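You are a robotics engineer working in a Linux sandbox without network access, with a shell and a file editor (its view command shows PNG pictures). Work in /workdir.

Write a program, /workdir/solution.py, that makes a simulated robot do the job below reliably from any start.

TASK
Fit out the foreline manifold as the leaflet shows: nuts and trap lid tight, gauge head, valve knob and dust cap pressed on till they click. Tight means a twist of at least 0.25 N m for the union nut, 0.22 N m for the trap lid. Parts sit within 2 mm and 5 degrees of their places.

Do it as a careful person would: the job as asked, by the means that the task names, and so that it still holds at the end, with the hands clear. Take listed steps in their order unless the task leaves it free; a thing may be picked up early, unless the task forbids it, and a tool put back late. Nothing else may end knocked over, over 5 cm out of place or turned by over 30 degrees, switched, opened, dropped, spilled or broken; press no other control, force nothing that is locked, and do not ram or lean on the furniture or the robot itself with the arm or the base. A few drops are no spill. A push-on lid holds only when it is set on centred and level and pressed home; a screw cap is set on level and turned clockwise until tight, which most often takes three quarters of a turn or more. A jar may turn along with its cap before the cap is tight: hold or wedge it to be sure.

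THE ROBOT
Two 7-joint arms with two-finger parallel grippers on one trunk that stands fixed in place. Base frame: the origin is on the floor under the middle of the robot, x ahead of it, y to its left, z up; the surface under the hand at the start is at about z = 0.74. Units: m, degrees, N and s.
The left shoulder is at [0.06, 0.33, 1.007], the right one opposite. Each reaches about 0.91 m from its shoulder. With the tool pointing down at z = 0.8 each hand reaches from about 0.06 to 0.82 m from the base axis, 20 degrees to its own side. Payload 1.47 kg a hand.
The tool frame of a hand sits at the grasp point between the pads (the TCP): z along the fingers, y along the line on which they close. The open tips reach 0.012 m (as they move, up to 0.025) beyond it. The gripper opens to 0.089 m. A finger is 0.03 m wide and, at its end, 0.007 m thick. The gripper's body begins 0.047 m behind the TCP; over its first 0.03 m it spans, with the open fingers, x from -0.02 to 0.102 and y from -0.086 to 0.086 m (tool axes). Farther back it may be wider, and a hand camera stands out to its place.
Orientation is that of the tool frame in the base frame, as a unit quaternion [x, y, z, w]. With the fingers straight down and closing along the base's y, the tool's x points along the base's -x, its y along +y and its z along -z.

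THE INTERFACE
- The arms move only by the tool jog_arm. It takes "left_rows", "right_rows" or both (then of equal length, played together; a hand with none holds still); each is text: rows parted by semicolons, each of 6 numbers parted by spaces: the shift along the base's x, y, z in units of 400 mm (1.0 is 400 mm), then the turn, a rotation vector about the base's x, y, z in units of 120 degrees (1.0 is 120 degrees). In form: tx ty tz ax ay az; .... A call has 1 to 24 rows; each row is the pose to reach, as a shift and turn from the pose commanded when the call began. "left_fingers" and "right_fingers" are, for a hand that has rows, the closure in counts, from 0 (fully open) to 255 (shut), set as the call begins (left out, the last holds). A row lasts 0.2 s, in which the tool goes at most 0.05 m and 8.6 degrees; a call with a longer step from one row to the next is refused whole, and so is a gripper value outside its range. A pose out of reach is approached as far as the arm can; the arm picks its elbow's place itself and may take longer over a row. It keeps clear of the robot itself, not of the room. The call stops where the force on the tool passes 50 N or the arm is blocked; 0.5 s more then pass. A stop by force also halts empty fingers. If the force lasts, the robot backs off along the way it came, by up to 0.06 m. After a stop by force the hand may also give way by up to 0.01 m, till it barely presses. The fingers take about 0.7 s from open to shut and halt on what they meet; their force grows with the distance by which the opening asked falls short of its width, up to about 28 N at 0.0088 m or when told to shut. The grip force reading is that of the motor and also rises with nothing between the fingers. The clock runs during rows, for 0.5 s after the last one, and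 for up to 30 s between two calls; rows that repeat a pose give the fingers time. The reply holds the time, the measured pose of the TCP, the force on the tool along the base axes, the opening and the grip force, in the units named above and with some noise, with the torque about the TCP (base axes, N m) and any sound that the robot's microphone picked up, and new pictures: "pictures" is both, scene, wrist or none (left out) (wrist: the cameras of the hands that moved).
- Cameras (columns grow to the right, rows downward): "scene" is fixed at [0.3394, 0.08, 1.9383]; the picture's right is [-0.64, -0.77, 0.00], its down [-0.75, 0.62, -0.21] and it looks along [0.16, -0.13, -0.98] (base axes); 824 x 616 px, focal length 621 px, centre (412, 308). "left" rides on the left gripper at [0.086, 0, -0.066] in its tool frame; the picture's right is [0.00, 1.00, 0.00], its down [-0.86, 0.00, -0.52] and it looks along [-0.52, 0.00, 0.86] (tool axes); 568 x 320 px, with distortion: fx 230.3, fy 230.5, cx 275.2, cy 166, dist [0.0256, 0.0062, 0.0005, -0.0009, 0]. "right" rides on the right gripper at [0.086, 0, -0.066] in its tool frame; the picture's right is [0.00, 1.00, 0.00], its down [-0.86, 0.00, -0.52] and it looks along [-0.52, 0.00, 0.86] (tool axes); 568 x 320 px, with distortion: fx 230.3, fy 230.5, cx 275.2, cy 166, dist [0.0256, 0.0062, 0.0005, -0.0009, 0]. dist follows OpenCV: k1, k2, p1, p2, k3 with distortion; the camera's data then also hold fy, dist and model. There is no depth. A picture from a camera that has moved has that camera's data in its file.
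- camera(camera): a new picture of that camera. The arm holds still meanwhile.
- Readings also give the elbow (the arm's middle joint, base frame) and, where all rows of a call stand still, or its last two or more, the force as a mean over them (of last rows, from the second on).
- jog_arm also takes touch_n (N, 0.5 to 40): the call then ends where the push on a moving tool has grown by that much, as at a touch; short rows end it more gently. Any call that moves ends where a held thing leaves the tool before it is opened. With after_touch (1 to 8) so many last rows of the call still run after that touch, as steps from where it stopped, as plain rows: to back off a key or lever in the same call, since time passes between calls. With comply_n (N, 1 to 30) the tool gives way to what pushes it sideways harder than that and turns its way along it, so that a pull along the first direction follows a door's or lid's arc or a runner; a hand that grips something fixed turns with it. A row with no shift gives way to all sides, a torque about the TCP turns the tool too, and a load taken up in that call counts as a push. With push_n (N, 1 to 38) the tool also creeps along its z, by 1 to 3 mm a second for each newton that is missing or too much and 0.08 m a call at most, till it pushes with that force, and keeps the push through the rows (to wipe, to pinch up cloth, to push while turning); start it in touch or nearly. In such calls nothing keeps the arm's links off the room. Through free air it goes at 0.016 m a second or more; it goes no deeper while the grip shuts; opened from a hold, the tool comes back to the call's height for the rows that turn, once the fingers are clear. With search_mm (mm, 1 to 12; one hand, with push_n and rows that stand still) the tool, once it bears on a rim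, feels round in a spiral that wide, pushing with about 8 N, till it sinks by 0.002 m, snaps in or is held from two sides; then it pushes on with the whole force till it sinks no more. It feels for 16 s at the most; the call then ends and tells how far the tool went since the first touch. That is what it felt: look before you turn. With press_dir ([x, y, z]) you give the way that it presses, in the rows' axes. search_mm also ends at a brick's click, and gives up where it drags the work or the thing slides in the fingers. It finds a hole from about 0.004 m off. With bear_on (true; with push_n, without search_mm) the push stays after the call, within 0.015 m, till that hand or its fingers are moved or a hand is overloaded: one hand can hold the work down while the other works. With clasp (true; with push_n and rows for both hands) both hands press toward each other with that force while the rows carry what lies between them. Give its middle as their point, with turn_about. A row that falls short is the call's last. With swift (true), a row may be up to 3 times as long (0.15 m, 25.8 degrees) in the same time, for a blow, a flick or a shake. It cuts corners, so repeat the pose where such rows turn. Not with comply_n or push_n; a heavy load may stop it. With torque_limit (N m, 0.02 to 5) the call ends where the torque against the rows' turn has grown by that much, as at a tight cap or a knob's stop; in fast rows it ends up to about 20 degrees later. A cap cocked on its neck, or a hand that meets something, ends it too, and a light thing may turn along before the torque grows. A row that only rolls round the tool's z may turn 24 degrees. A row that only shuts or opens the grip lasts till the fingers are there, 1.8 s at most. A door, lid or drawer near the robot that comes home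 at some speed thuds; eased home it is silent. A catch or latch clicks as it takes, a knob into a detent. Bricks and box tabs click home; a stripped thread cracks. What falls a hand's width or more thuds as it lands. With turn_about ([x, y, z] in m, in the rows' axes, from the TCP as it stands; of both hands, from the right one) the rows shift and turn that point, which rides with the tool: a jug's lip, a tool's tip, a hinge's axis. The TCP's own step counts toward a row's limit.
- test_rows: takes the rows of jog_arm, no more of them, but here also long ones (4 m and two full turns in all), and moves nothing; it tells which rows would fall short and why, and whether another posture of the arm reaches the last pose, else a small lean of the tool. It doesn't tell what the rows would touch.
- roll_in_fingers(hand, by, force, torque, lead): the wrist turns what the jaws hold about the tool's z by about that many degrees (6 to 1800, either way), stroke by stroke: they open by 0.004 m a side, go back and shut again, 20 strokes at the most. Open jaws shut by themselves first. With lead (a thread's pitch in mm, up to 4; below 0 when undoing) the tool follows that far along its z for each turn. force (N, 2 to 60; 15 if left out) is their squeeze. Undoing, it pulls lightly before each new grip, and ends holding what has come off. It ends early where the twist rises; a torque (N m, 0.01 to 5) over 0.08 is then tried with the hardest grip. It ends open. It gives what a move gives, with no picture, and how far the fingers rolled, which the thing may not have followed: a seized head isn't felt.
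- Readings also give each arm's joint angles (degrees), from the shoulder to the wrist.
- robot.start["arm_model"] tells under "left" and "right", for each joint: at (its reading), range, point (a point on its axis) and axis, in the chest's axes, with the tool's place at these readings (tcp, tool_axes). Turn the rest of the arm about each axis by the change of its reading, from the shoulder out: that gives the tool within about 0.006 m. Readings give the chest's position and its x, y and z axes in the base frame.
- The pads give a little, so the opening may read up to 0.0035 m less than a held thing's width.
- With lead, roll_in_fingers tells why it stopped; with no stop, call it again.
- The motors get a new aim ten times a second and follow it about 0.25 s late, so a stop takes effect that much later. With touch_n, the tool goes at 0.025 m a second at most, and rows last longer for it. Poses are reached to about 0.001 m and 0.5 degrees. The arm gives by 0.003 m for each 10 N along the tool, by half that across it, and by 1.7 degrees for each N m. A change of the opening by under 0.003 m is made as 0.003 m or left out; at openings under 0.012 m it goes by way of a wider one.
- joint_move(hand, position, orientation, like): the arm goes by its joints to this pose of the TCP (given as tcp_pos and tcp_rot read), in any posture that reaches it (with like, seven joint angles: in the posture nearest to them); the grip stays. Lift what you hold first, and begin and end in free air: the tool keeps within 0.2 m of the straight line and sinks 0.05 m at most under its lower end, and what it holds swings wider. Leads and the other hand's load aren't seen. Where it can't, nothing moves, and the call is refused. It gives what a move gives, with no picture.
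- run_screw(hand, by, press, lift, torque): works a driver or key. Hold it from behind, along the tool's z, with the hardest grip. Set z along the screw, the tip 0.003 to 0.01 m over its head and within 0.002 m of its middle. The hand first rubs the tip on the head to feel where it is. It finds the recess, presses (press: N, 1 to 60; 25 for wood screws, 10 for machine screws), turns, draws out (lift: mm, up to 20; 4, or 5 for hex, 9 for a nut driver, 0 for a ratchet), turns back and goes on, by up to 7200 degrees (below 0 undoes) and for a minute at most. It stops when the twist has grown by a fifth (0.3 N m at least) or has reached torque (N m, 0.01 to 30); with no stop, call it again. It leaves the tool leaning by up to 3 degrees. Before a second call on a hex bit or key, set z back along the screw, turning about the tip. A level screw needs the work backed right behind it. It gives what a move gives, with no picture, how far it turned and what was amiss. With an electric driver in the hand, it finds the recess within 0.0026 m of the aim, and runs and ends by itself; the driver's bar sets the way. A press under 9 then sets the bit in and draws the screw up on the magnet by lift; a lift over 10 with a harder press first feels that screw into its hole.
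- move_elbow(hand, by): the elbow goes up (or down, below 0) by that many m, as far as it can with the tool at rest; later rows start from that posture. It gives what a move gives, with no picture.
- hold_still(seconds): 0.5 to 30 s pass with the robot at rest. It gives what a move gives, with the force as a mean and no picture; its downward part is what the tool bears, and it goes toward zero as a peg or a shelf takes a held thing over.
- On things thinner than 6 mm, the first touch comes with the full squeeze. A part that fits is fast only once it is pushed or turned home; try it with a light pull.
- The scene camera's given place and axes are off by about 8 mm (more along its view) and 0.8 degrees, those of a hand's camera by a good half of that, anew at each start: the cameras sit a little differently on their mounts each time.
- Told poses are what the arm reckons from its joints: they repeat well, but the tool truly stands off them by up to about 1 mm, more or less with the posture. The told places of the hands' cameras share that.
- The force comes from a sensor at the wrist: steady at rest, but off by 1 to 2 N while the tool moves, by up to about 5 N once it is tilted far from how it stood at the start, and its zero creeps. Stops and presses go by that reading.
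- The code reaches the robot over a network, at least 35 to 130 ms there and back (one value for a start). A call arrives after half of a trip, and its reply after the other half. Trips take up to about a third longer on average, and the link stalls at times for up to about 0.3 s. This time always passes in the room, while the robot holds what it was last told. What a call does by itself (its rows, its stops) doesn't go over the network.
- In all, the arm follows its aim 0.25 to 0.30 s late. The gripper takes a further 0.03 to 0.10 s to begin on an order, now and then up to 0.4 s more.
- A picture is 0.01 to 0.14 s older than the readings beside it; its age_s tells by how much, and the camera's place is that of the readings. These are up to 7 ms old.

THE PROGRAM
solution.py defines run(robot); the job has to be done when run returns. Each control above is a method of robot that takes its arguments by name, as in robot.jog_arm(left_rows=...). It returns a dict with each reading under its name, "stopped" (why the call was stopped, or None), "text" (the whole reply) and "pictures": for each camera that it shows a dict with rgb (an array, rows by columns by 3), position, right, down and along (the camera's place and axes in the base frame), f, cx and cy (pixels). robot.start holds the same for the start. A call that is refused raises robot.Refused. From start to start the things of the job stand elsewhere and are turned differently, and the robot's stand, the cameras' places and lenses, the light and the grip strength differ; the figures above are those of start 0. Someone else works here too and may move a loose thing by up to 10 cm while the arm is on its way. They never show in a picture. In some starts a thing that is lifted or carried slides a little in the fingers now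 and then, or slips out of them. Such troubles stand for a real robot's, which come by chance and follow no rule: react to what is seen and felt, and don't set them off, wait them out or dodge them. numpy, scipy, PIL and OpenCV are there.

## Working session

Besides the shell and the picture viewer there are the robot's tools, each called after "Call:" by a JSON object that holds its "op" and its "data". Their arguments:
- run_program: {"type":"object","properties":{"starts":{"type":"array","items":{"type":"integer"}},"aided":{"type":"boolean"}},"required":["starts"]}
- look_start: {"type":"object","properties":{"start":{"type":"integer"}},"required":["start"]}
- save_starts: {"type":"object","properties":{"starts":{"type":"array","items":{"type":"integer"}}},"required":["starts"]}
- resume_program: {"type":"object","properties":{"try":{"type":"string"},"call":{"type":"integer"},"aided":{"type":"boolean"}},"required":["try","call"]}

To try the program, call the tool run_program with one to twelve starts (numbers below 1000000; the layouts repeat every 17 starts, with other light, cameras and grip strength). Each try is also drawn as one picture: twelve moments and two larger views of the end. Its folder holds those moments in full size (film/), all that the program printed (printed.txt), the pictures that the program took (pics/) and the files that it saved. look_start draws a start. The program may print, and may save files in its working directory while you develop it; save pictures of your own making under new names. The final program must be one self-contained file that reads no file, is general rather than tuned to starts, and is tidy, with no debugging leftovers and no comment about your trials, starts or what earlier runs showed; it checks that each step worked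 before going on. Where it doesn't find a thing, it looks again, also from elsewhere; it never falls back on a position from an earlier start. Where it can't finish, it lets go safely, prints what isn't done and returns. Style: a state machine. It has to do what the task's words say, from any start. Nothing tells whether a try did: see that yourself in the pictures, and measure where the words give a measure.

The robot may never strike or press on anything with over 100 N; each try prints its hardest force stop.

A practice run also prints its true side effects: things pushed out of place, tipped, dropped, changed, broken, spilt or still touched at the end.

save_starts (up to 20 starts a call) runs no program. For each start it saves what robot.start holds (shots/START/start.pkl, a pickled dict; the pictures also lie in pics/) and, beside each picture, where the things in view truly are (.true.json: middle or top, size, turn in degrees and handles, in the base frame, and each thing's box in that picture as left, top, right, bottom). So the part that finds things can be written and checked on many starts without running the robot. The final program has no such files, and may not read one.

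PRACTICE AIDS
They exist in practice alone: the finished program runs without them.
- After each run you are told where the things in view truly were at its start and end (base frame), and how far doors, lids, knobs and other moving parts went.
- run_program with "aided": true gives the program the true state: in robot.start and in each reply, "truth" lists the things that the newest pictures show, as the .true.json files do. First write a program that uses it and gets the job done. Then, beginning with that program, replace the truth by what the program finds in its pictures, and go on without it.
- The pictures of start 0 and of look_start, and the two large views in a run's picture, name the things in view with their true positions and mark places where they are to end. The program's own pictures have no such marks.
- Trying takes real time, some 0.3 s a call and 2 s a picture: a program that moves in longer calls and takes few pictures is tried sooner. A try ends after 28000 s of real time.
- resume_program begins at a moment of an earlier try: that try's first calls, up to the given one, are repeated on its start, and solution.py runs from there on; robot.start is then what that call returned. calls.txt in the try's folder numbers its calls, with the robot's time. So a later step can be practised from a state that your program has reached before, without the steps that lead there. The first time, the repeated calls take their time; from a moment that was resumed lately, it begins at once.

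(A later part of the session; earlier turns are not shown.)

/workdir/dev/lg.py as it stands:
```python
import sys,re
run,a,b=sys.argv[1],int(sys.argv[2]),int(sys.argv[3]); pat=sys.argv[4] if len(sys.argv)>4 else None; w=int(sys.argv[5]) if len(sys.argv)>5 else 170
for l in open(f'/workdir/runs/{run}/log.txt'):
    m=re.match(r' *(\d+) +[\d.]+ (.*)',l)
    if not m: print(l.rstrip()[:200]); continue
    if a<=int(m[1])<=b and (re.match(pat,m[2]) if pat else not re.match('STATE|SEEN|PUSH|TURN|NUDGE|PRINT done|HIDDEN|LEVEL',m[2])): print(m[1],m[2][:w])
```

```bash
cd /workdir/dev; cat src/a_head.py src/e_arm.py; cat build.py; cat sab2.py
```

```text
"""Fits out the foreline manifold in the order of its leaflet.

Every part is a solid of revolution. One model of each serves to find it in a
picture, to measure it on the bench, in the fingers or on its port, and to keep
the hand clear of it. A state machine takes the parts one at a time.
Lengths are in metres and angles in degrees unless a comment says otherwise.
"""
import itertools
from contextlib import suppress
from dataclasses import dataclass, field, replace
from functools import cached_property, lru_cache

import cv2
import numpy as np
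from scipy import ndimage
from scipy.optimize import least_squares
from scipy.spatial import ConvexHull
from scipy.spatial.transform import Rotation

MM = 0.001
UP = np.array([0.0, 0.0, 1.0])
BENCH = 0.74


def unit(v):
    v = np.asarray(v, float)
    return v / np.maximum(np.linalg.norm(v, axis=-1, keepdims=True), 1e-12)


def heading(angle):
    return np.array([np.cos(np.radians(angle)), np.sin(np.radians(angle))])


def bearing(v):
    return float(np.degrees(np.arctan2(v[1], v[0])))


def wrap(angle):
    return (angle + 180.0) % 360.0 - 180.0


def apart(a, b):
    """Level distance between two points."""
    return float(np.hypot(a[0] - b[0], a[1] - b[1]))




# ---------------------------------------------------------------- the arms

STILL = (np.zeros(3), np.zeros(3))
CAMERA = np.array([0.0864, 0.0, -0.0656])


class Trouble(Exception):
    """A step did not go as it should."""


class Dropped(Trouble):
    """The part has left the fingers."""


class FellShort(Trouble):
    """The arm did not reach a pose."""


@dataclass(eq=False)
class Pose:
    """A place of the TCP. The yaw is the bearing of the camera; the fingers tilt toward it."""
    position: np.ndarray
    yaw: float
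    tilt: float = 0.0

    @property
    def axes(self):
        return Rotation.from_euler("yz", [-self.tilt, self.yaw], degrees=True).as_matrix() * [1, -1, -1]

    def shifted(self, shift):
        return replace(self, position=self.position + shift)

    def at_height(self, height):
        return self.shifted(UP * (height - self.position[2]))

    def is_near(self, other):
        return (apart(self.position, other.position) < 0.04 and abs(wrap(self.yaw - other.yaw)) < 15
                and abs(self.tilt - other.tilt) < 3)

    def carry(self, points):
        return points @ self.axes.T + self.position

    def holding(self, load):
        return Body(load.kind, self.carry(load.base), self.axes @ load.axis)


class Arm:
    """One arm with its gripper and camera. Its twist is the yaw against the way the arm points."""
    STRETCH, WRIST_BACK, WRIST_ASIDE = 0.636, 0.247, 0.076

    def __init__(self, robot, side, readings):
        model = robot.start["arm_model"][side]
        self.robot, self.side, self.readings = robot, side, readings
        self.shoulder = np.add(readings["chest position"], model["point"][1])
        self.shoulder_sense = np.sign(model["axis"][0][2])
        self.wrist_sense = -np.sign(np.dot(model["axis"][6], model["tool_axes"][2]))
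        outward = np.append(0.27 * heading(55 * np.sign(self.shoulder[1])), 0.07)
        self.berths = [self.shoulder + outward, np.append(self.position[:2], self.shoulder[2] + outward[2]),
                       self.shoulder + outward * [1, -1, 1]]
        self.correction, self.calibrations = np.zeros(6), 0
        self.rims = {}
        self.load, self.load_width = None, 0.0
        self.clicked = self.parked = False

    def read(self, name):
        return np.array(self.readings[f"{self.side}_{name}"], float)

    @property
    def position(self):
        return self.read("tcp_pos")

    @property
    def axes(self):
        return Rotation.from_quat(self.read("tcp_rot")).as_matrix()

    @property
    def pose(self):
        camera = self.axes[:, 0]
        tilt = float(np.degrees(np.arcsin(camera[2])))
        return Pose(self.position, bearing(camera), tilt if abs(tilt) > 2 else 0.0)

    @property
    def opening(self):
        return float(self.read("grip_width"))

    @property
    def wrist_angle(self):
        return float(self.wrist_sense * self.read("joint angles")[6])

    @property
    def contorted(self):
        """Whether the shoulder or the wrist has turned over: the told poses are then off by millimetres."""
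        _, lift, roll, _, forearm_roll = np.abs(self.read("joint angles")[:5])
        return (roll > 65 and lift > 22) or forearm_roll > 130

    @property
    def held(self):
        """The part in the fingers, in the base frame."""
        return Body(self.load.kind, self.position + self.axes @ self.load.base, self.axes @ self.load.axis)

    def take_up(self, body):
        self.load = Body(body.kind, (body.base - self.position) @ self.axes, body.axis @ self.axes)
        self.load_width = self.opening

    def aim(self, point):
        return bearing(point - self.shoulder)

    def twist(self, pose):
        return wrap(pose.yaw - self.aim(pose.position))

    def stretch(self, pose):
        """How far from the shoulder the wrist is at this pose."""
        along = pose.axes[:, 2]
        back = self.shoulder - pose.position + along * self.WRIST_BACK
        return float(np.hypot(back @ along, np.linalg.norm(np.cross(back, along)) - self.WRIST_ASIDE))

    def reaches(self, pose):
        """Whether the arm reaches a pose with its joints off their stops."""
        wrist = pose.position - self.WRIST_BACK * pose.axes[:, 2]
        return (apart(wrist, self.shoulder) > np.interp(pose.tilt, (30, 62), (0.19, 0.29))
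                and self.stretch(pose) < self.STRETCH
                and abs(self.twist(pose)) <= np.interp(abs(pose.tilt), (10, 30), (150, 130)))

    def lifts_from(self, pose):
        return self.reaches(pose) and self.reaches(pose.shifted(UP * 0.08))

    def within_reach(self, point, twist):
        """The upright pose nearest to a point that the arm reaches."""
        aim, radius = self.aim(point), max(apart(point, self.shoulder), 0.25)
        while True:
            pose = Pose(np.append(self.shoulder[:2] + heading(aim) * radius, point[2]), aim + twist)
            if self.stretch(pose) < self.STRETCH - 0.01:
                return pose
            radius -= 0.01

    def upright(self, pose):
        """The pose from which the hand tilts into this one."""
        if not pose.tilt:
            return pose
        return self.within_reach(pose.at_height(BENCH + 0.2).position, self.twist(pose)).at_height(pose.position[2])

    def forearm(self, pose):
        """Points under the forearm, as low as it can hang at this pose."""
        wrist = pose.position - self.WRIST_BACK * pose.axes[:, 2]
        line = wrist + np.outer(np.linspace(0, 0.5, 12), self.shoulder - wrist)
        side = np.append(heading(self.aim(wrist) + 90), 0)
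        return np.concatenate([line - UP * 0.075 + side * k for k in (-0.045, 0, 0.045)])

    def blocks(self):
        """Boxes round the whole arm."""
        elbow, wrist = self.read("elbow"), self.position - 0.26 * self.axes[:, 2]
        return [box_between(self.shoulder - 0.2 * UP, self.shoulder, 0.07),
                box_between(self.shoulder, elbow, 0.08), box_between(elbow, wrist, 0.1),
                Block(self.position, self.axes, (-0.06, -0.095, -0.3), (0.125, 0.095, 0.03))]

    def look(self):
        self.send([STILL], pictures="wrist")
        picture = dict(self.readings["pictures"][self.side], position=self.position + self.axes @ CAMERA)
        return View(picture, self.correction, finger_blocks(self.position, self.axes, self.opening, 1.2 * MM))

    def note(self, reply):
        self.readings.update(reply)
        self.clicked |= any(line.startswith("heard") and ("snap" in line or "click" in line)
                            for line in reply["text"].splitlines())
        if self.load and (self.opening < self.load_width / 2 or "left the tool" in (reply["stopped"] or "")):
            raise Dropped(f"the {self.load.kind} left the fingers")
        return reply["stopped"]

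    def send(self, steps, opening=None, **options):
        """Runs rows of a shift and a rotation vector from here; returns why they stopped, if they did."""
        rows = "; ".join(" ".join(f"{v:.6f}" for v in (*np.divide(shift, 0.4), *np.divide(turn, 120)))
                         for shift, turn in steps)
        options[f"{self.side}_rows"] = rows
        if opening is not None:
            options[f"{self.side}_fingers"] = int(np.clip(round((0.0887 - opening) / 0.000349), 0, 255))
        return self.note(self.robot.jog_arm(**options))

    def step_to(self, pose):
        turn = Rotation.from_matrix(pose.axes @ self.axes.T).as_rotvec(degrees=True)
        return pose.position - self.position, turn

    def set_fingers(self, opening):
        self.send([STILL], opening)

    def let_go(self, opening):
        self.load = None
        self.set_fingers(opening)

    def slide(self, pose, pace=0.04, **options):
        """Goes straight to a pose nearby, by `pace` a row; returns why it stopped, if it did."""
        shift, turn = self.step_to(pose)
        count = max(int(np.linalg.norm(shift) / pace), int(np.linalg.norm(turn) / 8)) + 1
        shares = np.linspace(0, 1, min(count, 23) + 1)[1:].tolist() + [1.0] * (pace > 5 * MM)
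        return self.send([(shift * share, turn * share) for share in shares], **options)

    def go(self, pose, pace=0.04, **options):
        stopped = self.slide(pose, pace, **options)
        if stopped:
            raise Trouble(f"the {self.side} hand was stopped: {stopped}")

    def path(self, start, goal, shares):
        """Poses along a straight way that bends round the shoulder and keeps the wrist off its stops."""
        first = self.twist(start)
        if abs(first) > 135:
            first += 360 * round((self.wrist_angle - first) / 360)
        poses = []
        for share in shares:
            position = start.position + share * (goal.position - start.position)
            least = min(0.24, apart(start.position, self.shoulder), apart(goal.position, self.shoulder))
            radius = max(apart(position, self.shoulder), least)
            position[:2] = self.shoulder[:2] + heading(self.aim(position)) * radius
            yaw = self.aim(position) + first + share * (self.twist(goal) - first)
            poses.append(Pose(position, yaw, start.tilt + share * (goal.tilt - start.tilt)))
        return poses

    def swing(self, goal, opening=None):
        """Goes along the path to a pose, in free air."""
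        start, shares = self.pose, np.linspace(0, 1, 120)
        fine = self.path(start, goal, shares)
        effort = np.cumsum([0] + [max(np.linalg.norm(b.position - a.position) / 0.04,
                                      np.hypot(wrap(b.yaw - a.yaw), b.tilt - a.tilt) / 7) + 1e-6
                                  for a, b in zip(fine, fine[1:])])
        poses = self.path(start, goal, np.interp(np.linspace(0, effort[-1], int(effort[-1]) + 2)[1:], effort, shares))
        for first in range(0, len(poses), 22):
            stage = poses[first:first + 22]
            stopped = self.send([self.step_to(pose) for pose in stage + stage[-1:]], opening)
            shift, turn = self.step_to(stage[-1])
            if stopped:
                raise Trouble(f"the {self.side} hand was stopped: {stopped}")
            if np.linalg.norm(shift) > 6 * MM or np.linalg.norm(turn) > 4:
                raise FellShort(f"the {self.side} hand does not reach there")

    def lofty(self, pose):
        """A pose high over the bench that has the aim and the twist of another."""
        aim = self.aim(pose.position)
        return Pose(self.shoulder + np.append(0.47 * heading(aim), 0.04), aim + self.twist(pose))

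    def jump(self, pose):
        """Goes by its joints from one high pose to another, and ends with its links in one upright plane."""
        like = [self.shoulder_sense * self.aim(pose.position), 0, 0, 110, 0, 75, self.wrist_sense * self.twist(pose)]
        self.note(self.robot.joint_move(hand=self.side, position=pose.position.tolist(), like=like,
                                        orientation=Rotation.from_matrix(pose.axes).as_quat().tolist()))
        dev("JUMP", self.side, self.read("joint angles"), (self.position - pose.position).round(4))  #dev

    def raise_elbow(self):
        """Brings the elbow back over the line from the shoulder to the wrist, if it has swung aside."""
        wrist = self.position - self.WRIST_BACK * self.axes[:, 2]
        aside = (self.read("elbow") - self.shoulder)[:2] @ heading(self.aim(wrist) + 90)
        if abs(aside) > 0.11:
            self.note(self.robot.move_elbow(hand=self.side, by=0.2))
            dev("ELBOW", round(aside, 3), self.read("elbow"), self.read("joint angles"), round((self.read("elbow") - self.shoulder)[:2] @ heading(self.aim(wrist) + 90), 3))  #dev

    def roll(self, angle, pace=22.0, sink=0.0, **options):
        """Turns the tool about its own axis; a positive angle is anticlockwise from above."""
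        axis, count = -self.axes[:, 2], min(24, int(abs(angle) / pace) + 1)
        return self.send([(-axis * sink * k / count, axis * angle * k / count)
                          for k in range(1, count + 1)], **options)

    def feel_down(self, pose, beyond=3 * MM):
        """Comes down on something that should be touched at this pose; returns whether it was."""
        if self.position[2] > pose.position[2] + 4.5 * MM:
            if self.slide(pose.shifted(UP * 3.5 * MM), 5 * MM, touch_n=4):
                return True
        return bool(self.slide(pose.shifted(-UP * beyond), MM, touch_n=3))

    def push(self, pose, limit, enough=lambda force: False):
        """Pushes from a light touch down toward a pose, giving way sideways; then eases off.

        It ends at a limit of force, or at a force that is enough. Returns the height that the TCP got to.
        """
        wound, calm = np.zeros(3), self.read("wrist_force")
        for _ in range(60):
            before, force = self.position, self.read("wrist_force") - calm
            shift, turn = self.step_to(pose)
            dev("PUSH", force.round(1), (shift * 1e3).round(1), (wound * 1e3).round(1), self.clicked)  #dev
            if force[2] > limit or shift[2] > -0.3 * MM or wound[2] < -0.035 or enough(force[2]):
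                break
            shift = np.append((0.6 * shift[:2] + 0.12 * MM * force[:2]).clip(-MM, MM), -1.5 * MM)
            if self.send([(shift, turn / 2)]):
                wound = np.zeros(3)
                break
            wound += shift - (self.position - before)
        height = float(self.position[2])
        self.send([(-wound * share, np.zeros(3)) for share in (0.33, 0.67, 1, 1)])
        return height
import glob,os,sys,base64,zlib
d=os.path.dirname(os.path.abspath(__file__))
s=''.join(open(f).read() for f in sorted(glob.glob(d+'/src/*.py')))
if len(sys.argv)>1:
    s+=open(d+'/devtail.py').read()
    r=None
    if len(sys.argv)>3: r=(int(sys.argv[3]),base64.b64encode(zlib.compress(open(f'{d}/../runs/{sys.argv[2]}/ckpt_{sys.argv[3]}.pkl','rb').read())).decode(),eval(sys.argv[4]) if len(sys.argv)>4 else {})
    s+='RESUME = %r\n'%(r,)
    if os.environ.get('SAB'): s+=open(d+'/'+os.environ['SAB']).read()
else: s=''.join(l for l in s.splitlines(True) if not l.rstrip().endswith('#dev')).replace('def run(self, first=None):','def run(self):')
compile(s,'solution.py','exec'); open(d+'/../solution.py','w').write(s); print(s.count('\n'),'lines')
LIMIT = 3300
_sab = {"n": 0}
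def SABOTAGE(job):
    rng = _sab.setdefault("rng", np.random.default_rng(int(abs(job.scene_eye[2] * 1e4))))
    arm, body = job.arm, job.arm.held
    if _sab["n"] >= 5 or job.task.tries > 3 or rng.random() > 0.24: return
    T = job.terrain()
    for k in range(200):
        spot = np.append(body.middle[:2] + heading(rng.uniform(0, 360)) * rng.uniform(0.01, 0.1), BENCH)
        if job.manifold.from_edge(spot) < 0.06: continue
        if T.clearance(spot + circle(body.shape.radius, 16) + UP * 0.004) < 2 * MM or T.clearance(spot[None] + UP * 0.004) < 8 * MM: continue
        pose = setting_pose(arm.load, spot + UP * rng.uniform(0.02, 0.07), arm.pose.yaw + rng.uniform(-60, 60), rng.choice([0, 20, 35, 50]))
        if arm.lifts_from(pose) and hand_clearance(arm, pose, skin_of(0.07, arm.load), T) > 6 * MM: break
    else: return
    _sab["n"] += 1
    travel(arm, pose, T); held = arm.held
    arm.send([STILL] * 2, min(arm.opening + 0.03, 0.088))
    dev("SABOTAGE drop", held.kind, held.middle, pose.tilt)
    job.spurned.pop(); job.lose(held); arm.go(pose.shifted(UP * 0.04))
    raise Dropped("SAB " + held.kind)
```

```bash
cd /workdir/dev; cat src/f_plan.py
```

```text
# ---------------------------------------------------------------- grips and free ways

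@dataclass(frozen=True)
class Hold:
    """The band by which a part is taken: its width, and its lower and upper edge over the part's bottom."""
    width: float
    low: float
    high: float


HOLDS = {kind: Hold(*np.multiply(band, MM)) for kind, band in {
    "drying cartridge": (12.7, 36.5, 46), "small ring": (34.7, 2.5, 8), "large ring": (48.0, 2.5, 8),
    "gauge tube": (23.8, 12, 40), "valve housing": (23.8, 12, 35), "blanking stopper": (19.6, 10, 31),
    "hose nozzle": (23.7, 10, 29), "union nut": (51.0, 7, 24), "trap lid": (57.4, 7, 25),
    "gauge head": (39.1, 10, 36), "valve knob": (34.0, 3, 15), "dust cap": (20.5, 5, 22)}.items()}
PAD = 0.015
HOVER = 0.062


def tip_drop(opening, tilt):
    """How far under the TCP the lowest corner of a finger is."""
    across, along = heading(tilt)
    return tip_reach(opening) * across + PAD * abs(along)


def grip_pose(body, yaw, tilt):
    """The pose in which the shut fingers hold an upright part by its band."""
    hold, (cos, sin) = HOLDS[body.kind], heading(tilt)
    behind = min(PAD * cos, 0.25 * (hold.high - hold.low) * cos / max(sin, 1e-6))
    low = hold.low - (MM if tilt else 0)
    corner = body.base + np.append(-behind * heading(yaw), low)
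    pose = Pose(corner, yaw, tilt)
    return pose.shifted(pose.axes @ [PAD, 0, -tip_reach(hold.width)])


@lru_cache(maxsize=None)
def pinch(kind, lean, tilts):
    """How an upset part is held well at both tilts of the tool: its place in the tool's frame, and its width.

    The lean, at the first tilt, is toward the camera. The pads stay off the bench and off a flange.
    """
    shape, (cos, sin), best = SHAPES[kind], heading(lean), (3 * MM, None)
    frames = [Pose(np.zeros(3), 0.0, tilt).axes for tilt in tilts]
    part = Body(kind, np.zeros(3), np.array([sin, 0, cos]) @ frames[0])
    shifts = np.stack(np.meshgrid(np.arange(-20, 21), 0, np.arange(-25, 9)), -1).reshape(-1, 1, 3) * MM
    for (radius, low), (_, length) in zip(shape.corners, shape.runs):
        if length < 5 * MM:
            continue
        tip = UP * tip_reach(2 * radius)
        finger = Block(tip, np.eye(3), (-PAD, 0, -0.05), (PAD, 1e-6, 0)).skin(4 * MM)
        wall = np.outer(np.linspace(low, low + length, 25), part.axis)
        bases = tip + shifts - wall[12]
        along = (finger - bases) @ part.axis
        aside, wider = np.linalg.norm(np.cross(finger - bases, part.axis), axis=2), shape.radius_at(along)
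        flange = ((wider > radius + MM) & (aside < wider)).any(1)
        over = np.min([((finger - bases) @ frame[2]).min(1) + part.extent(-frame[2]) for frame in frames], 0)
        line = bases + wall - tip
        depth = np.minimum(PAD - np.abs(line[..., 0]), -line[..., 2]).clip(0, 5 * MM).mean(1) / (5 * MM)
        worth = depth * length + 0.3 * np.minimum(over, 5 * MM) - 0.02 * np.abs(shifts[:, 0, 0])
        worth[flange | (over < 2 * MM)] = 0
        if worth.max() > best[0]:
            best = worth.max(), (Body(kind, bases[worth.argmax(), 0], part.axis), 2 * radius)
    return best[1]


def setting_pose(load, spot, yaw, tilt):
    """The pose in which a part in the fingers rests on a spot."""
    pose = Pose(np.zeros(3), yaw, tilt)
    return pose.shifted(spot - pose.holding(load).foot)


def skin_of(opening, load=None):
    """Points on the hand and on the part in it, in the tool's frame."""
    points = hand_skin(round(opening, 3))
    if load is None:
        return points
    rings = [circle(load.shape.radius, 16) + UP * z for z in (0, load.shape.height)]
    return np.concatenate([points, np.concatenate(rings) @ load.frame.T + load.base])


class Terrain:
    """What the hand has to keep clear of. Beyond the work area low things may stand unseen."""

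    def __init__(self, manifold, leaflet, clutter, area, bodies):
        self.manifold, self.leaflet, self.clutter, self.area = manifold, leaflet, clutter, area
        posts = []
        for body in bodies:
            shape = body.shape
            if not body.upright:
                posts.append((*body.middle[:2], body.spread, body.top))
                continue
            upper = shape.corners[shape.corners[:, 1] > shape.wall, 0].max(initial=0.0)
            posts += [(*body.base[:2], shape.radius, body.base[2] + shape.wall),
                      (*body.base[:2], upper, body.base[2] + shape.height)]
        self.posts = np.array(posts)
        self.screens = manifold.blocks()[:1] + [box_round(body, 0) for body in bodies if body.top > BENCH + 0.04]

    def clearance(self, points):
        """The least distance from any of the points to anything but the bench itself."""
        points = points[points[:, 2] < BENCH + 0.3]
        if not len(points):
            return 1.0
        sheet = (points - self.leaflet.origin) @ self.leaflet.axes
        gaps = [np.max([-sheet[:, 0], np.abs(sheet[:, 1]) - Leaflet.HALF,
                        points[:, 2] - BENCH - 0.27], 0).min() - 4 * MM]
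        points = points[points[:, 2] < BENCH + 0.16]
        if len(points):
            for block in self.manifold.blocks():
                local = (points - block.origin) @ block.axes
                outside = np.maximum(np.maximum(block.low - local, local - block.high), 0)
                gaps.append(np.linalg.norm(outside, axis=1).min())
            within = 0.09 - (points[:, :2] @ self.area[:, :2].T + self.area[:, 2]).max(1)
            gaps += [np.maximum(np.maximum(within, points[:, 2] - BENCH - Clutter.HEIGHT), 6 * MM).min(),
                     self.clutter.clearance(points)]
            near = ((self.posts[:, :2] > points[:, :2].min(0) - 0.06)
                    & (self.posts[:, :2] < points[:, :2].max(0) + 0.06)).all(1)
            for x, y, radius, top in self.posts[near]:
                low = points[points[:, 2] < top + 0.03]
                aside = np.maximum(np.hypot(low[:, 0] - x, low[:, 1] - y) - radius, 0)
                gaps.append(np.hypot(aside, np.maximum(low[:, 2] - top, 0)).min(initial=1.0))
        return float(min(gaps))


@dataclass(eq=False)
class Grip:
    """A way for an arm to take a part off the bench. To turn it over, it sets it down at a later tilt."""
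    arm: Arm
    body: Body
    pose: Pose
    width: float
    later_tilt: float = 0.0
    opening: float = 0.0
    clearance: float = 0.0
    cost: float = 0.0
    raised: bool = False

    @property
    def above(self):
        """The pose over it with the finger tips higher than any loose part."""
        return self.pose.at_height(BENCH + HOVER + tip_drop(self.opening, self.pose.tilt))

    @property
    def low_down(self):
        """Whether the tips come so near the bench that they feel for it first."""
        return not self.raised and (not self.body.upright or HOLDS[self.body.kind].low < 0.02)


def hidden_share(body, pose, terrain):
    """How much of a part the manifold hides from the camera of a hand at this pose."""
    points = body.middle + np.concatenate([circle(body.shape.radius, 8) + UP * z * body.shape.height
                                           for z in (-0.4, 0.2)])
    return float(np.any([block.hides(points, pose.carry(CAMERA)) for block in terrain.screens], 0).mean())


def hand_clearance(arm, pose, skin, terrain):
    return terrain.clearance(np.concatenate([pose.carry(skin), arm.forearm(pose)]))


def plain_grip(arm, body, yaw, tilt, later_tilt):
    """A grip by the part's sides, or by its ends if it lies across the hand. None if the pads find no hold."""
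    toward = float(body.axis[:2] @ heading(yaw))
    if body.upright:
        pose, width = grip_pose(body, yaw, tilt), HOLDS[body.kind].width
    elif body.lying and abs(toward) < 0.3:
        width = body.shape.height
        pose = Pose(body.foot + UP * (tip_drop(width, tilt) + 3 * MM), yaw, tilt)
    else:
        held = pinch(body.kind, round(body.lean) * (1 if toward >= 0 else -1), (tilt, later_tilt))
        if held is None:
            return None
        pose = Pose(body.base, yaw, tilt)
        pose, width = pose.shifted(-pose.axes @ held[0].base), held[1]
    return Grip(arm, body, pose, width, later_tilt)


def grip_shifts(grip):
    """The shifts, ahead and up, by which the pads may be off their best place on the part."""
    body, shape, (ahead, closing, _) = grip.body, grip.body.shape, grip.pose.axes.T
    by_ends, drum = abs(body.axis @ closing) > 0.7, shape.wall == shape.height
    asides, rises = [0] + [7, -7] * (grip.pose.tilt == 0 and not body.lying), [0.0]
    if body.lying and grip.pose.tilt == grip.later_tilt and (by_ends or drum):
        asides += [7, -7, 12, -12]
        if by_ends and drum and shape.radius > 0.019:
            asides, rises = asides + [20, -20], rises + [shape.radius - 5 * MM]
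    return [unit(ahead * [1, 1, 0]) * aside * MM + UP * rise for rise in rises for aside in asides]


def try_grip(arm, body, terrain, yaw, tilt, later_tilt):
    """The best grip at this yaw and tilt, or None where the arm cannot make one."""
    plain, found = plain_grip(arm, body, yaw, tilt, later_tilt), []
    if plain is None or not arm.lifts_from(plain.pose):
        return None
    closing = plain.pose.axes[:, 1]
    wide = body.breadth(closing) if plain.low_down or not body.upright else plain.width
    for shift, play in itertools.product(grip_shifts(plain), (0.016, 0.009)):
        grip = replace(plain, pose=plain.pose.shifted(shift), opening=wide + play, raised=shift[2] > 0)
        lowest = grip.pose.at_height(BENCH + tip_drop(grip.opening, tilt)) if grip.low_down else grip.pose
        grip.clearance = hand_clearance(arm, lowest, skin_of(grip.opening), terrain)
        if grip.clearance > 2.5 * MM:
            grip.cost = (60 * MM / min(grip.clearance, 0.016) + abs(tilt) * (0.3 if tilt == later_tilt else 0.05)
                         + max(abs(arm.twist(grip.pose)) - 110, 0) / 12 + abs(wrap(yaw - arm.pose.yaw)) / 120
                         + 1.5 * (play < 0.012) + 0.7 * np.hypot(*shift[:2]) / MM + 2 * grip.raised
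                         + 8 * (abs(body.axis @ closing) > 0.7))
            found.append(grip)
        if grip.clearance > 8 * MM:
            break
    return min(found, key=lambda grip: grip.cost, default=None)


def grip_yaws(arm, body, step, lying_step):
    if body.lying:
        return bearing(body.axis) + np.arange(0, 360, lying_step)
    return arm.aim(body.middle) + np.arange(-140, 141, step)


def grips(arm, body, terrain, tilts):
    """The ways to take a part at the least tilt that allows a good one, the best first."""
    found = []
    for tilt in tilts:
        senses = (1, -1) if 0 < tilt <= 30 and not body.upright else (1,)
        found += filter(None, (try_grip(arm, body, terrain, yaw, sense * tilt, sense * tilt)
                               for sense in senses for yaw in grip_yaws(arm, body, 10, 90)))
        if any(grip.clearance > 8 * MM for grip in found):
            break
    return sorted(found, key=lambda grip: grip.cost)


def turning_grips(arm, body, terrain):
    """The ways to take an upset part so that a change of the hand's tilt turns it toward upright."""
    shape, now, found = body.shape, round(body.lean), []
    for low in (0, -15, -30):
        for high in {45, 62, *(low + now - rest for rest in shape.rests if 30 < now - rest < 60)}:
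            lean = abs(now - high + low)
            rest, worst = shape.falls_to(lean), shape.falls_to(lean + 8 * (lean not in shape.rests))
            for yaw in grip_yaws(arm, body, 20, 180) if rest < lean + 6 and worst < now - 30 else ():
                backward = body.lying and body.axis[:2] @ heading(yaw) < 0
                grip = try_grip(arm, body, terrain, yaw, *((high, low) if backward else (low, high)))
                if grip:
                    grip.cost += (abs(lean - rest) + worst - rest) / 5
                    found.append(grip)
    return sorted(found, key=lambda grip: grip.cost)


def landings(arm, spot, tilt, opening, terrain, least):
    """The poses at a tilt in which an arm can set its load on a spot."""
    for twist in sorted((0, 45, -45, 80, -80, 120, -120), key=lambda twist: abs(twist - arm.twist(arm.pose))):
        pose = setting_pose(arm.load, spot, arm.aim(spot) + twist, tilt)
        if arm.lifts_from(pose) and hand_clearance(arm, pose, skin_of(opening, arm.load), terrain) > least:
            yield pose


def viewpoints(grip, terrain):
    """Poses from which to look at a part before taking it, the best first.

    The camera measures best across its view, and the fingers centre the part along the other
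    way. So a part that is to go straight to its port is best seen from the side.
    """
    arm, found = grip.arm, []
    over = Pose(grip.body.foot + UP * (HOVER + tip_reach(grip.opening)), grip.pose.yaw)
    for turn, rise in itertools.product((90, -90, 0, 45, -45), (0, 0.03, 0.06)):
        pose = replace(over, yaw=over.yaw + turn).shifted(UP * rise)
        if (arm.reaches(pose.shifted(UP * 0.02)) and turn not in [entry[1] for entry in found]
                and terrain.clearance(pose.carry(skin_of(grip.opening))) > 8 * MM):
            askew = abs(turn) / 90 if grip.body.lying else 1 - abs(turn) / 90
            found.append((3 * askew + 30 * rise + 10 * hidden_share(grip.body, pose, terrain)
                          + abs(arm.twist(pose) - arm.wrist_angle) / 200, turn, pose))
    return [entry[2] for entry in sorted(found, key=lambda entry: entry[0])[:2]] + [grip.above]


def cross_over(arm, goal, terrain, opening=None):
    """Takes the hand up as far as need be, and across to over a pose."""
    start = arm.pose
    skin = skin_of(max(arm.opening, opening or 0.0), arm.load)
    skin = skin[skin[:, 2] > (-0.13 if max(start.tilt, goal.tilt) < 30 else -0.3)]
    count = int(apart(start.position, goal.position) / 0.015 + abs(arm.twist(goal) - arm.wrist_angle) / 8
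                + abs(goal.tilt - start.tilt) / 8) + 2
    way = np.concatenate([pose.at_height(0.0).carry(skin)
                          for pose in arm.path(start, goal, np.linspace(0, 1, count))])
    height = max(BENCH + 0.06 - way[:, 2].min(), min(start.position[2], goal.position[2]))
    while terrain.clearance(way + UP * height) < (0.016 if arm.load else 0.01) and height < BENCH + 0.33:
        height += 0.008
    if start.position[2] < height - 2 * MM:
        arm.go(start.at_height(height))
    arm.swing(goal.at_height(max(height, goal.position[2])), opening)


def gets_over(arm, goal, terrain, opening=None):
    """Sets the hand upright and takes it over a pose; returns whether the arm got there."""
    try:
        if arm.pose.tilt:
            cross_over(arm, arm.upright(arm.pose), terrain)
        cross_over(arm, goal, terrain, opening)
    except FellShort:
        return False
    return True


def go_aloft(arm, terrain):
    """Takes the hand high over the bench, if need be just straight up."""
    lofty = arm.lofty(arm.pose)
    if not arm.parked and not gets_over(arm, lofty, terrain):
        arm.slide(arm.pose.at_height(lofty.position[2]))


def travel(arm, goal, terrain, opening=None):
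    """Takes the hand to a pose in free air, in the arm's plain posture.

    It travels upright and tilts on the spot, since the wrist may else turn over.
    """
    near, upright = arm.pose.is_near(goal) and not arm.parked, arm.upright(goal)
    if not near:
        if arm.parked or not gets_over(arm, upright, terrain, opening) or arm.contorted:
            go_aloft(arm, terrain)
            with suppress(arm.robot.Refused):
                arm.jump(arm.lofty(goal))
            arm.parked = False
            cross_over(arm, upright, terrain, opening)
        arm.raise_elbow()
    if near or goal.tilt:
        cross_over(arm, goal, terrain, opening)
    if np.linalg.norm(arm.position - goal.position) > 2 * MM:
        arm.go(goal, 0.03)


# ---------------------------------------------------------------- camera calibration

def bore_marks(view, manifold, search):
    """Where the middles of the small ports' rims show in a view."""
    marks = []
    for port in SMALL_PORTS:
        socket = manifold.socket(port)
        rim = socket.base + UP * socket.shape.height
        if view.sees(rim + circle(0.015, 8)).all() and view.pixel_size(rim) < 2.6 * MM:
            body, quality = fit_edges(view, socket, LEVEL * 3 * MM, search)
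            if quality > 0.3 * view.clarity:
                marks.append((view, port, view.project(body.base + UP * body.shape.height)))
    return marks


def adjust(marks, manifold, camera_doubt, manifold_doubt):
    """The camera's correction and the manifold's place that agree best with the marks."""
    doubts = np.concatenate([np.repeat(camera_doubt, 3), manifold_doubt])

    def solution(x):
        values = x * doubts
        return values[:6], Manifold(manifold.origin + values[6:9], manifold.angle + values[9])

    def misses(x):
        correction, placed = solution(x)
        for view in {mark[0] for mark in marks}:
            view.correct(correction)
        return np.concatenate([(view.project(placed.at(0, PORTS[port], RIM)) - pixel) / 0.4
                               for view, port, pixel in marks] + [x])

    x = least_squares(misses, np.zeros(10), loss="soft_l1", f_scale=2.0).x
    return (*solution(x), 0.4 * float(np.median(np.abs(misses(x)[:-10]))) if marks else np.inf)
```

```bash
cd /workdir/dev; python lg.py 032_start160 355 470 'CHOSE|SEAT|DOWN|PRINT|HELD|LEVEL|AGAIN|TOP|ASTRAY' 190 | head -90
```

```text
359 SEAT blanking stopper [0. 0.] depth 4.7 [0.62 0.73]
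363 PRINT done: blanking stopper on the spare port
363 CHOSE hose nozzle on the pump port right [ 0.7458 -0.2886  0.74  ] lean 0 yaw -27 tilt 0 clr 6.0 cost 10.5  0
366 AGAIN [-0.2 -0.9  0. ] 6.0
369 LEVEL 0.7401 [0.2 0.3 0.6] [-0.0002 -0.0003 -0.0131]
371 HELD hose nozzle w 0.0241 [-0.6  0.1 34.9]
376 SEAT hose nozzle [0. 0.] depth 6.7 [ 1.4  -0.24]
378 PRINT setback: the hose nozzle on the pump port does not go on
383 DOWN True [ 0.55   -0.1841  0.7493] 0 0 -80 [ 23.7  23.5  -7.3 119.1   4.8  37.4  76.7]
385 CHOSE hose nozzle on the pump port right [ 0.55   -0.1841  0.74  ] lean 0 yaw -63 tilt 0 clr 28.7 cost 3.8  0
387 AGAIN [-6.6  1.4  0. ] 28.7
390 LEVEL 0.7404 [0.2 0.2 0.5] [ 0.0004 -0.0002 -0.0128]
393 PRINT setback: the fingers shut to 40 mm on the hose nozzle
396 CHOSE hose nozzle on the pump port right [ 0.5398 -0.1837  0.74  ] lean 0 yaw -13 tilt 0 clr 16.3 cost 4.0  0
398 AGAIN [ 2.  -2.5  0. ] 15.1
401 LEVEL 0.7403 [-0.1  0.2  0.9] [ 0.0005 -0.0004 -0.0129]
404 PRINT setback: the fingers shut to 34 mm on the hose nozzle
407 CHOSE hose nozzle on the pump port right [ 0.5417 -0.1826  0.74  ] lean 0 yaw 47 tilt 0 clr 18.7 cost 4.0  0
409 AGAIN [-1.4  6.   0. ] 18.1
412 LEVEL 0.7403 [0.3 0.1 0.6] [ 0.0002 -0.0002 -0.013 ]
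415 PRINT setback: the fingers shut to 35 mm on the hose nozzle
418 CHOSE hose nozzle on the pump port right [ 0.5391 -0.1809  0.74  ] lean 0 yaw 87 tilt 0 clr 33.5 cost 4.3  0
420 AGAIN [-1.5  0.7  0. ] 32.7
423 LEVEL 0.7405 [-0.2  0.2  1.1] [ 0.0004 -0.0002 -0.0127]
425 HELD hose nozzle w 0.0234 [-0.6 -0.2 39.2]
430 SEAT hose nozzle [0. 0.] depth 0.8 [0.47 0.24]
431 PRINT setback: the hose nozzle on the pump port does not go on
435 PRINT setback: something stands where the bench seemed free
439 DOWN False [0.5674 0.1578 0.7356] 0 0 80 [ 34.   64.5  21.   51.3 -20.4  67.1 -72.2]
440 PRINT setback: the bench is not free there
444 DOWN False [0.5683 0.067  0.7364] 1 0 80 [ 23.3  49.1  20.6  79.8 -19.4  54.6 -69.5]
445 PRINT setback: the bench is not free there
449 DOWN False [ 0.5678 -0.0582  0.7361] 1 0 80 [ 11.1  36.3  19.3 101.8 -15.7  44.7 -69.8]
450 PRINT setback: the bench is not free there
454 DOWN False [ 0.5861 -0.4188  0.7363] 1 0 80 [-15.6  28.    6.5 113.4  -5.2  38.9 -76.5]
455 PRINT setback: the bench is not free there
459 DOWN False [ 0.5137 -0.3112  0.7362] 0 0 80 [-10.   16.8  12.1 132.   -6.7  31.8 -75. ]
460 PRINT setback: the bench is not free there
464 DOWN False [ 0.5677 -0.346   0.7366] 1 0 80 [-11.4  24.4   9.8 119.6  -7.   36.6 -75. ]
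465 PRINT setback: the bench is not free there
469 DOWN False [ 0.5493 -0.2567  0.7363] 0 0 120 [ -10.3   23.2   18.9  123.1  -12.6   35.2 -111.3]
470 PRINT setback: the bench is not free there
```

```bash
cd /workdir/dev; python lg.py 032_start157 820 975 'CHOSE|SEAT|DOWN|PRINT|HELD|LEVEL|AGAIN|TOP|ASTRAY|SABO' 190 | head -90; python lg.py 032_start153 175 230 'CHOSE|SEAT|DOWN|PRINT|HELD|LEVEL|AGAIN|TOP|ASTRAY|SABO|CHECK|STATE' 190 | head -40
```

```text
820 PRINT done: union nut on the pump port
820 CHOSE valve knob on the vent port right [ 0.5956 -0.4079  0.74  ] lean 0 yaw -8 tilt 0 clr 20.2 cost 3.8  0
823 AGAIN [2.4 1.8 0. ] 20.6
826 LEVEL 0.7412 [ 0.1 -0.7  0. ] [-0.0004 -0.     -0.0035]
828 HELD valve knob w 0.0332 [-0.9  0.  26.8]
834 SABOTAGE drop valve knob [ 0.6312 -0.4131  0.7847] 50
835 PRINT setback: SAB valve knob
835 CHOSE dust cap on the pump port right [ 0.5109 -0.3303  0.74  ] lean 0 yaw -40 tilt 0 clr 20.2 cost 4.0  0
838 AGAIN [ 0.5 -3.1  0. ] 22.6
841 LEVEL 0.7413 [ 0.2 -0.9 -0.3] [ 0.0005  0.0005 -0.0046]
843 HELD dust cap w 0.0208 [-0.2  0.1 30.1]
850 SEAT dust cap [0. 0.] depth 36.2 [-0.13 -0.26]
856 TOP dust cap True depth 37.3
873 PRINT done: dust cap on the pump port
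873 CHOSE gauge head on the gauge port right [ 0.4973 -0.258   0.74  ] lean 0 yaw -91 tilt 0 clr 18.8 cost 3.8 relay 0
876 AGAIN [ 0.  -0.4  0. ] 18.7
879 LEVEL 0.741 [ 0.1 -1.   0.1] [ 0.0001  0.0006 -0.0114]
881 HELD gauge head w 0.0397 [-0.4 -0.1 33.8]
886 DOWN True [ 0.5314 -0.1916  0.7411] 0 0 -120 [ 19.1  21.6  -2.7 123.8   1.3  34.6 119.2]
888 CHOSE gauge head on the gauge port left [ 0.5314 -0.1916  0.74  ] lean 0 yaw 52 tilt 0 clr 38.3 cost 3.8  0
894 AGAIN [-1.1 -0.   0. ] 39.4
897 LEVEL 0.7402 [-0.4  0.   0.8] [ 0.0003  0.0003 -0.0121]
899 HELD gauge head w 0.0397 [-0.1  0.  33.6]
904 SEAT gauge head [0. 0.] depth 56.5 [ 0.8  -0.28]
911 TOP gauge head True depth 51.8
933 PRINT done: gauge head on the gauge port
933 CHOSE valve knob on the vent port right [ 0.4151 -0.16    0.74  ] lean 0 yaw -84 tilt 0 clr 6.0 cost 10.5  0
940 AGAIN [-5.4  4.6  0. ] 6.0
945 LEVEL 0.741 [-0.2 -0.7  0.3] [ 0.     -0.0002 -0.0039]
948 PRINT setback: the fingers shut to 0 mm on the valve knob
948 CHOSE valve knob on the vent port left [0.7005 0.5263 0.74  ] lean 0 yaw -113 tilt 0 clr 6.0 cost 12.5 relay 0
954 AGAIN [ -0.5 -11.5   0. ] 6.0
959 PRINT setback: a finger met something over the valve knob
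970 CHOSE valve knob on the vent port right [ 0.6602 -0.4217  0.74  ] lean 0 yaw 101 tilt 0 clr 34.7 cost 4.7  0
973 AGAIN [ 0.9 -0.7  0. ] 34.1
176 LEVEL 0.7402 [0.2 0.2 0.4] [ 0.0002  0.0005 -0.0042]
178 HELD small ring w 0.0348 [-0.5  0.  26.4]
178 STATE carry small ring on the gauge port right
180 STATE seat small ring on the gauge port right
183 SEAT small ring [0. 0.] depth -1.9 [0.51 0.03]
184 STATE check small ring on the gauge port right
187 CHECK small ring [ 0.34 -0.01 -0.29] lean 4.0 q 0.60
187 STATE examine small ring on the gauge port right
190 ASTRAY small ring [ 0.8 -2.8 -1. ] lean 7.3 q 0.50 seated 0.43
190 STATE take_off small ring on the gauge port right
195 PRINT setback: the fingers shut to 0 mm on the small ring
195 STATE choose small ring on the gauge port right
195 STATE examine small ring on the gauge port right
195 STATE gauge small ring on the gauge port right
200 TOP small ring True depth -2.8
201 STATE tick_off small ring on the gauge port right
201 PRINT done: small ring on the gauge port
201 STATE choose small ring on the gauge port right
201 CHOSE small ring on the vent port right [ 0.7644 -0.031   0.74  ] lean 0 yaw 13 tilt 15 clr 18.3 cost 9.1 relay 15
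201 STATE approach small ring on the vent port right
205 AGAIN [2.2 1.1 0. ] None
205 STATE choose small ring on the vent port right
205 CHOSE small ring on the vent port right [0.512  0.2525 0.74  ] lean 0 yaw 12 tilt 10 clr 20.9 cost 6.8 relay 10
205 STATE approach small ring on the vent port right
211 AGAIN [-0.1  1.8  0. ] None
211 STATE choose small ring on the vent port right
211 CHOSE small ring on the vent port right [ 0.7666 -0.0299  0.74  ] lean 0 yaw -7 tilt 20 clr 19.2 cost 9.9 relay 20
211 STATE approach small ring on the vent port right
217 AGAIN [-0.2 -0.4  0. ] 19.1
217 STATE take small ring on the vent port right
220 LEVEL 0.7399 [0.3 0.2 0.6] [ 0.0002 -0.     -0.0034]
222 HELD small ring w 0.0352 [-12.    0.   26.7]
222 STATE set_down small ring on the vent port right
229 DOWN True [ 0.5658 -0.4187  0.7402] 0 20 -45 [  2.6  22.6 -11.2 128.8 -34.2  18.3  79.2]
```

```bash
cd /workdir/dev; python lg.py 032_start157 930 975 'SEEN|STATE' 330 | head -40; cat pv.py; python pv.py 032_start157 940 954
```

```text
930 STATE check gauge head on the gauge port left
933 STATE tick_off gauge head on the gauge port left
933 STATE choose gauge head on the gauge port left
933 STATE approach valve knob on the vent port left
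938 SEEN []
940 SEEN [('valve knob', [0.4097, -0.1554], 0, 0.73, 0.29, 1.0)]
940 STATE take valve knob on the vent port right
948 STATE choose valve knob on the vent port right
948 STATE approach valve knob on the vent port right
954 SEEN [('valve knob', [0.6999, 0.5148], 0, 0.65, 0.41, 1.0)]
954 STATE take valve knob on the vent port left
959 STATE choose valve knob on the vent port left
959 STATE search valve knob on the vent port left
962 SEEN []
962 STATE choose valve knob on the vent port left
962 STATE search valve knob on the vent port left
964 SEEN []
964 STATE choose valve knob on the vent port left
964 STATE search valve knob on the vent port left
967 SEEN []
967 STATE choose valve knob on the vent port left
967 STATE search valve knob on the vent port left
970 SEEN [('valve knob', [0.6602, -0.4217], 0, 0.97, 0.83, 1.0), ('valve knob', [0.6999, 0.5174], 90, 0.78, 0.39, 1.0), ('valve knob', [0.8266, 0.5275], 180, 0.79, 0.33, 1.0), ('valve knob', [0.6866, 0.5582], 180, 0.71, 0.37, 0.94), ('valve knob', [0.847, 0.5605], 180, 0.8, 0.35, 0.79)]
970 STATE choose valve knob on the vent port left
970 STATE approach valve knob on the vent port left
973 SEEN [('valve knob', [0.6611, -0.4223], 0, 0.97, 0.68, 1.0)]
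973 STATE take valve knob on the vent port right
from lib import *
run=sys.argv[1]; P=runpics(run); ims=[]
for a in sys.argv[2:]:
    n=max(k for k in P if k<=int(a)); im=Image.open(P[n]).convert('RGB').resize((568,320)); ImageDraw.Draw(im).text((3,3),str(n),fill=(255,255,0)); ims.append(im)
sheet(ims,2)
```

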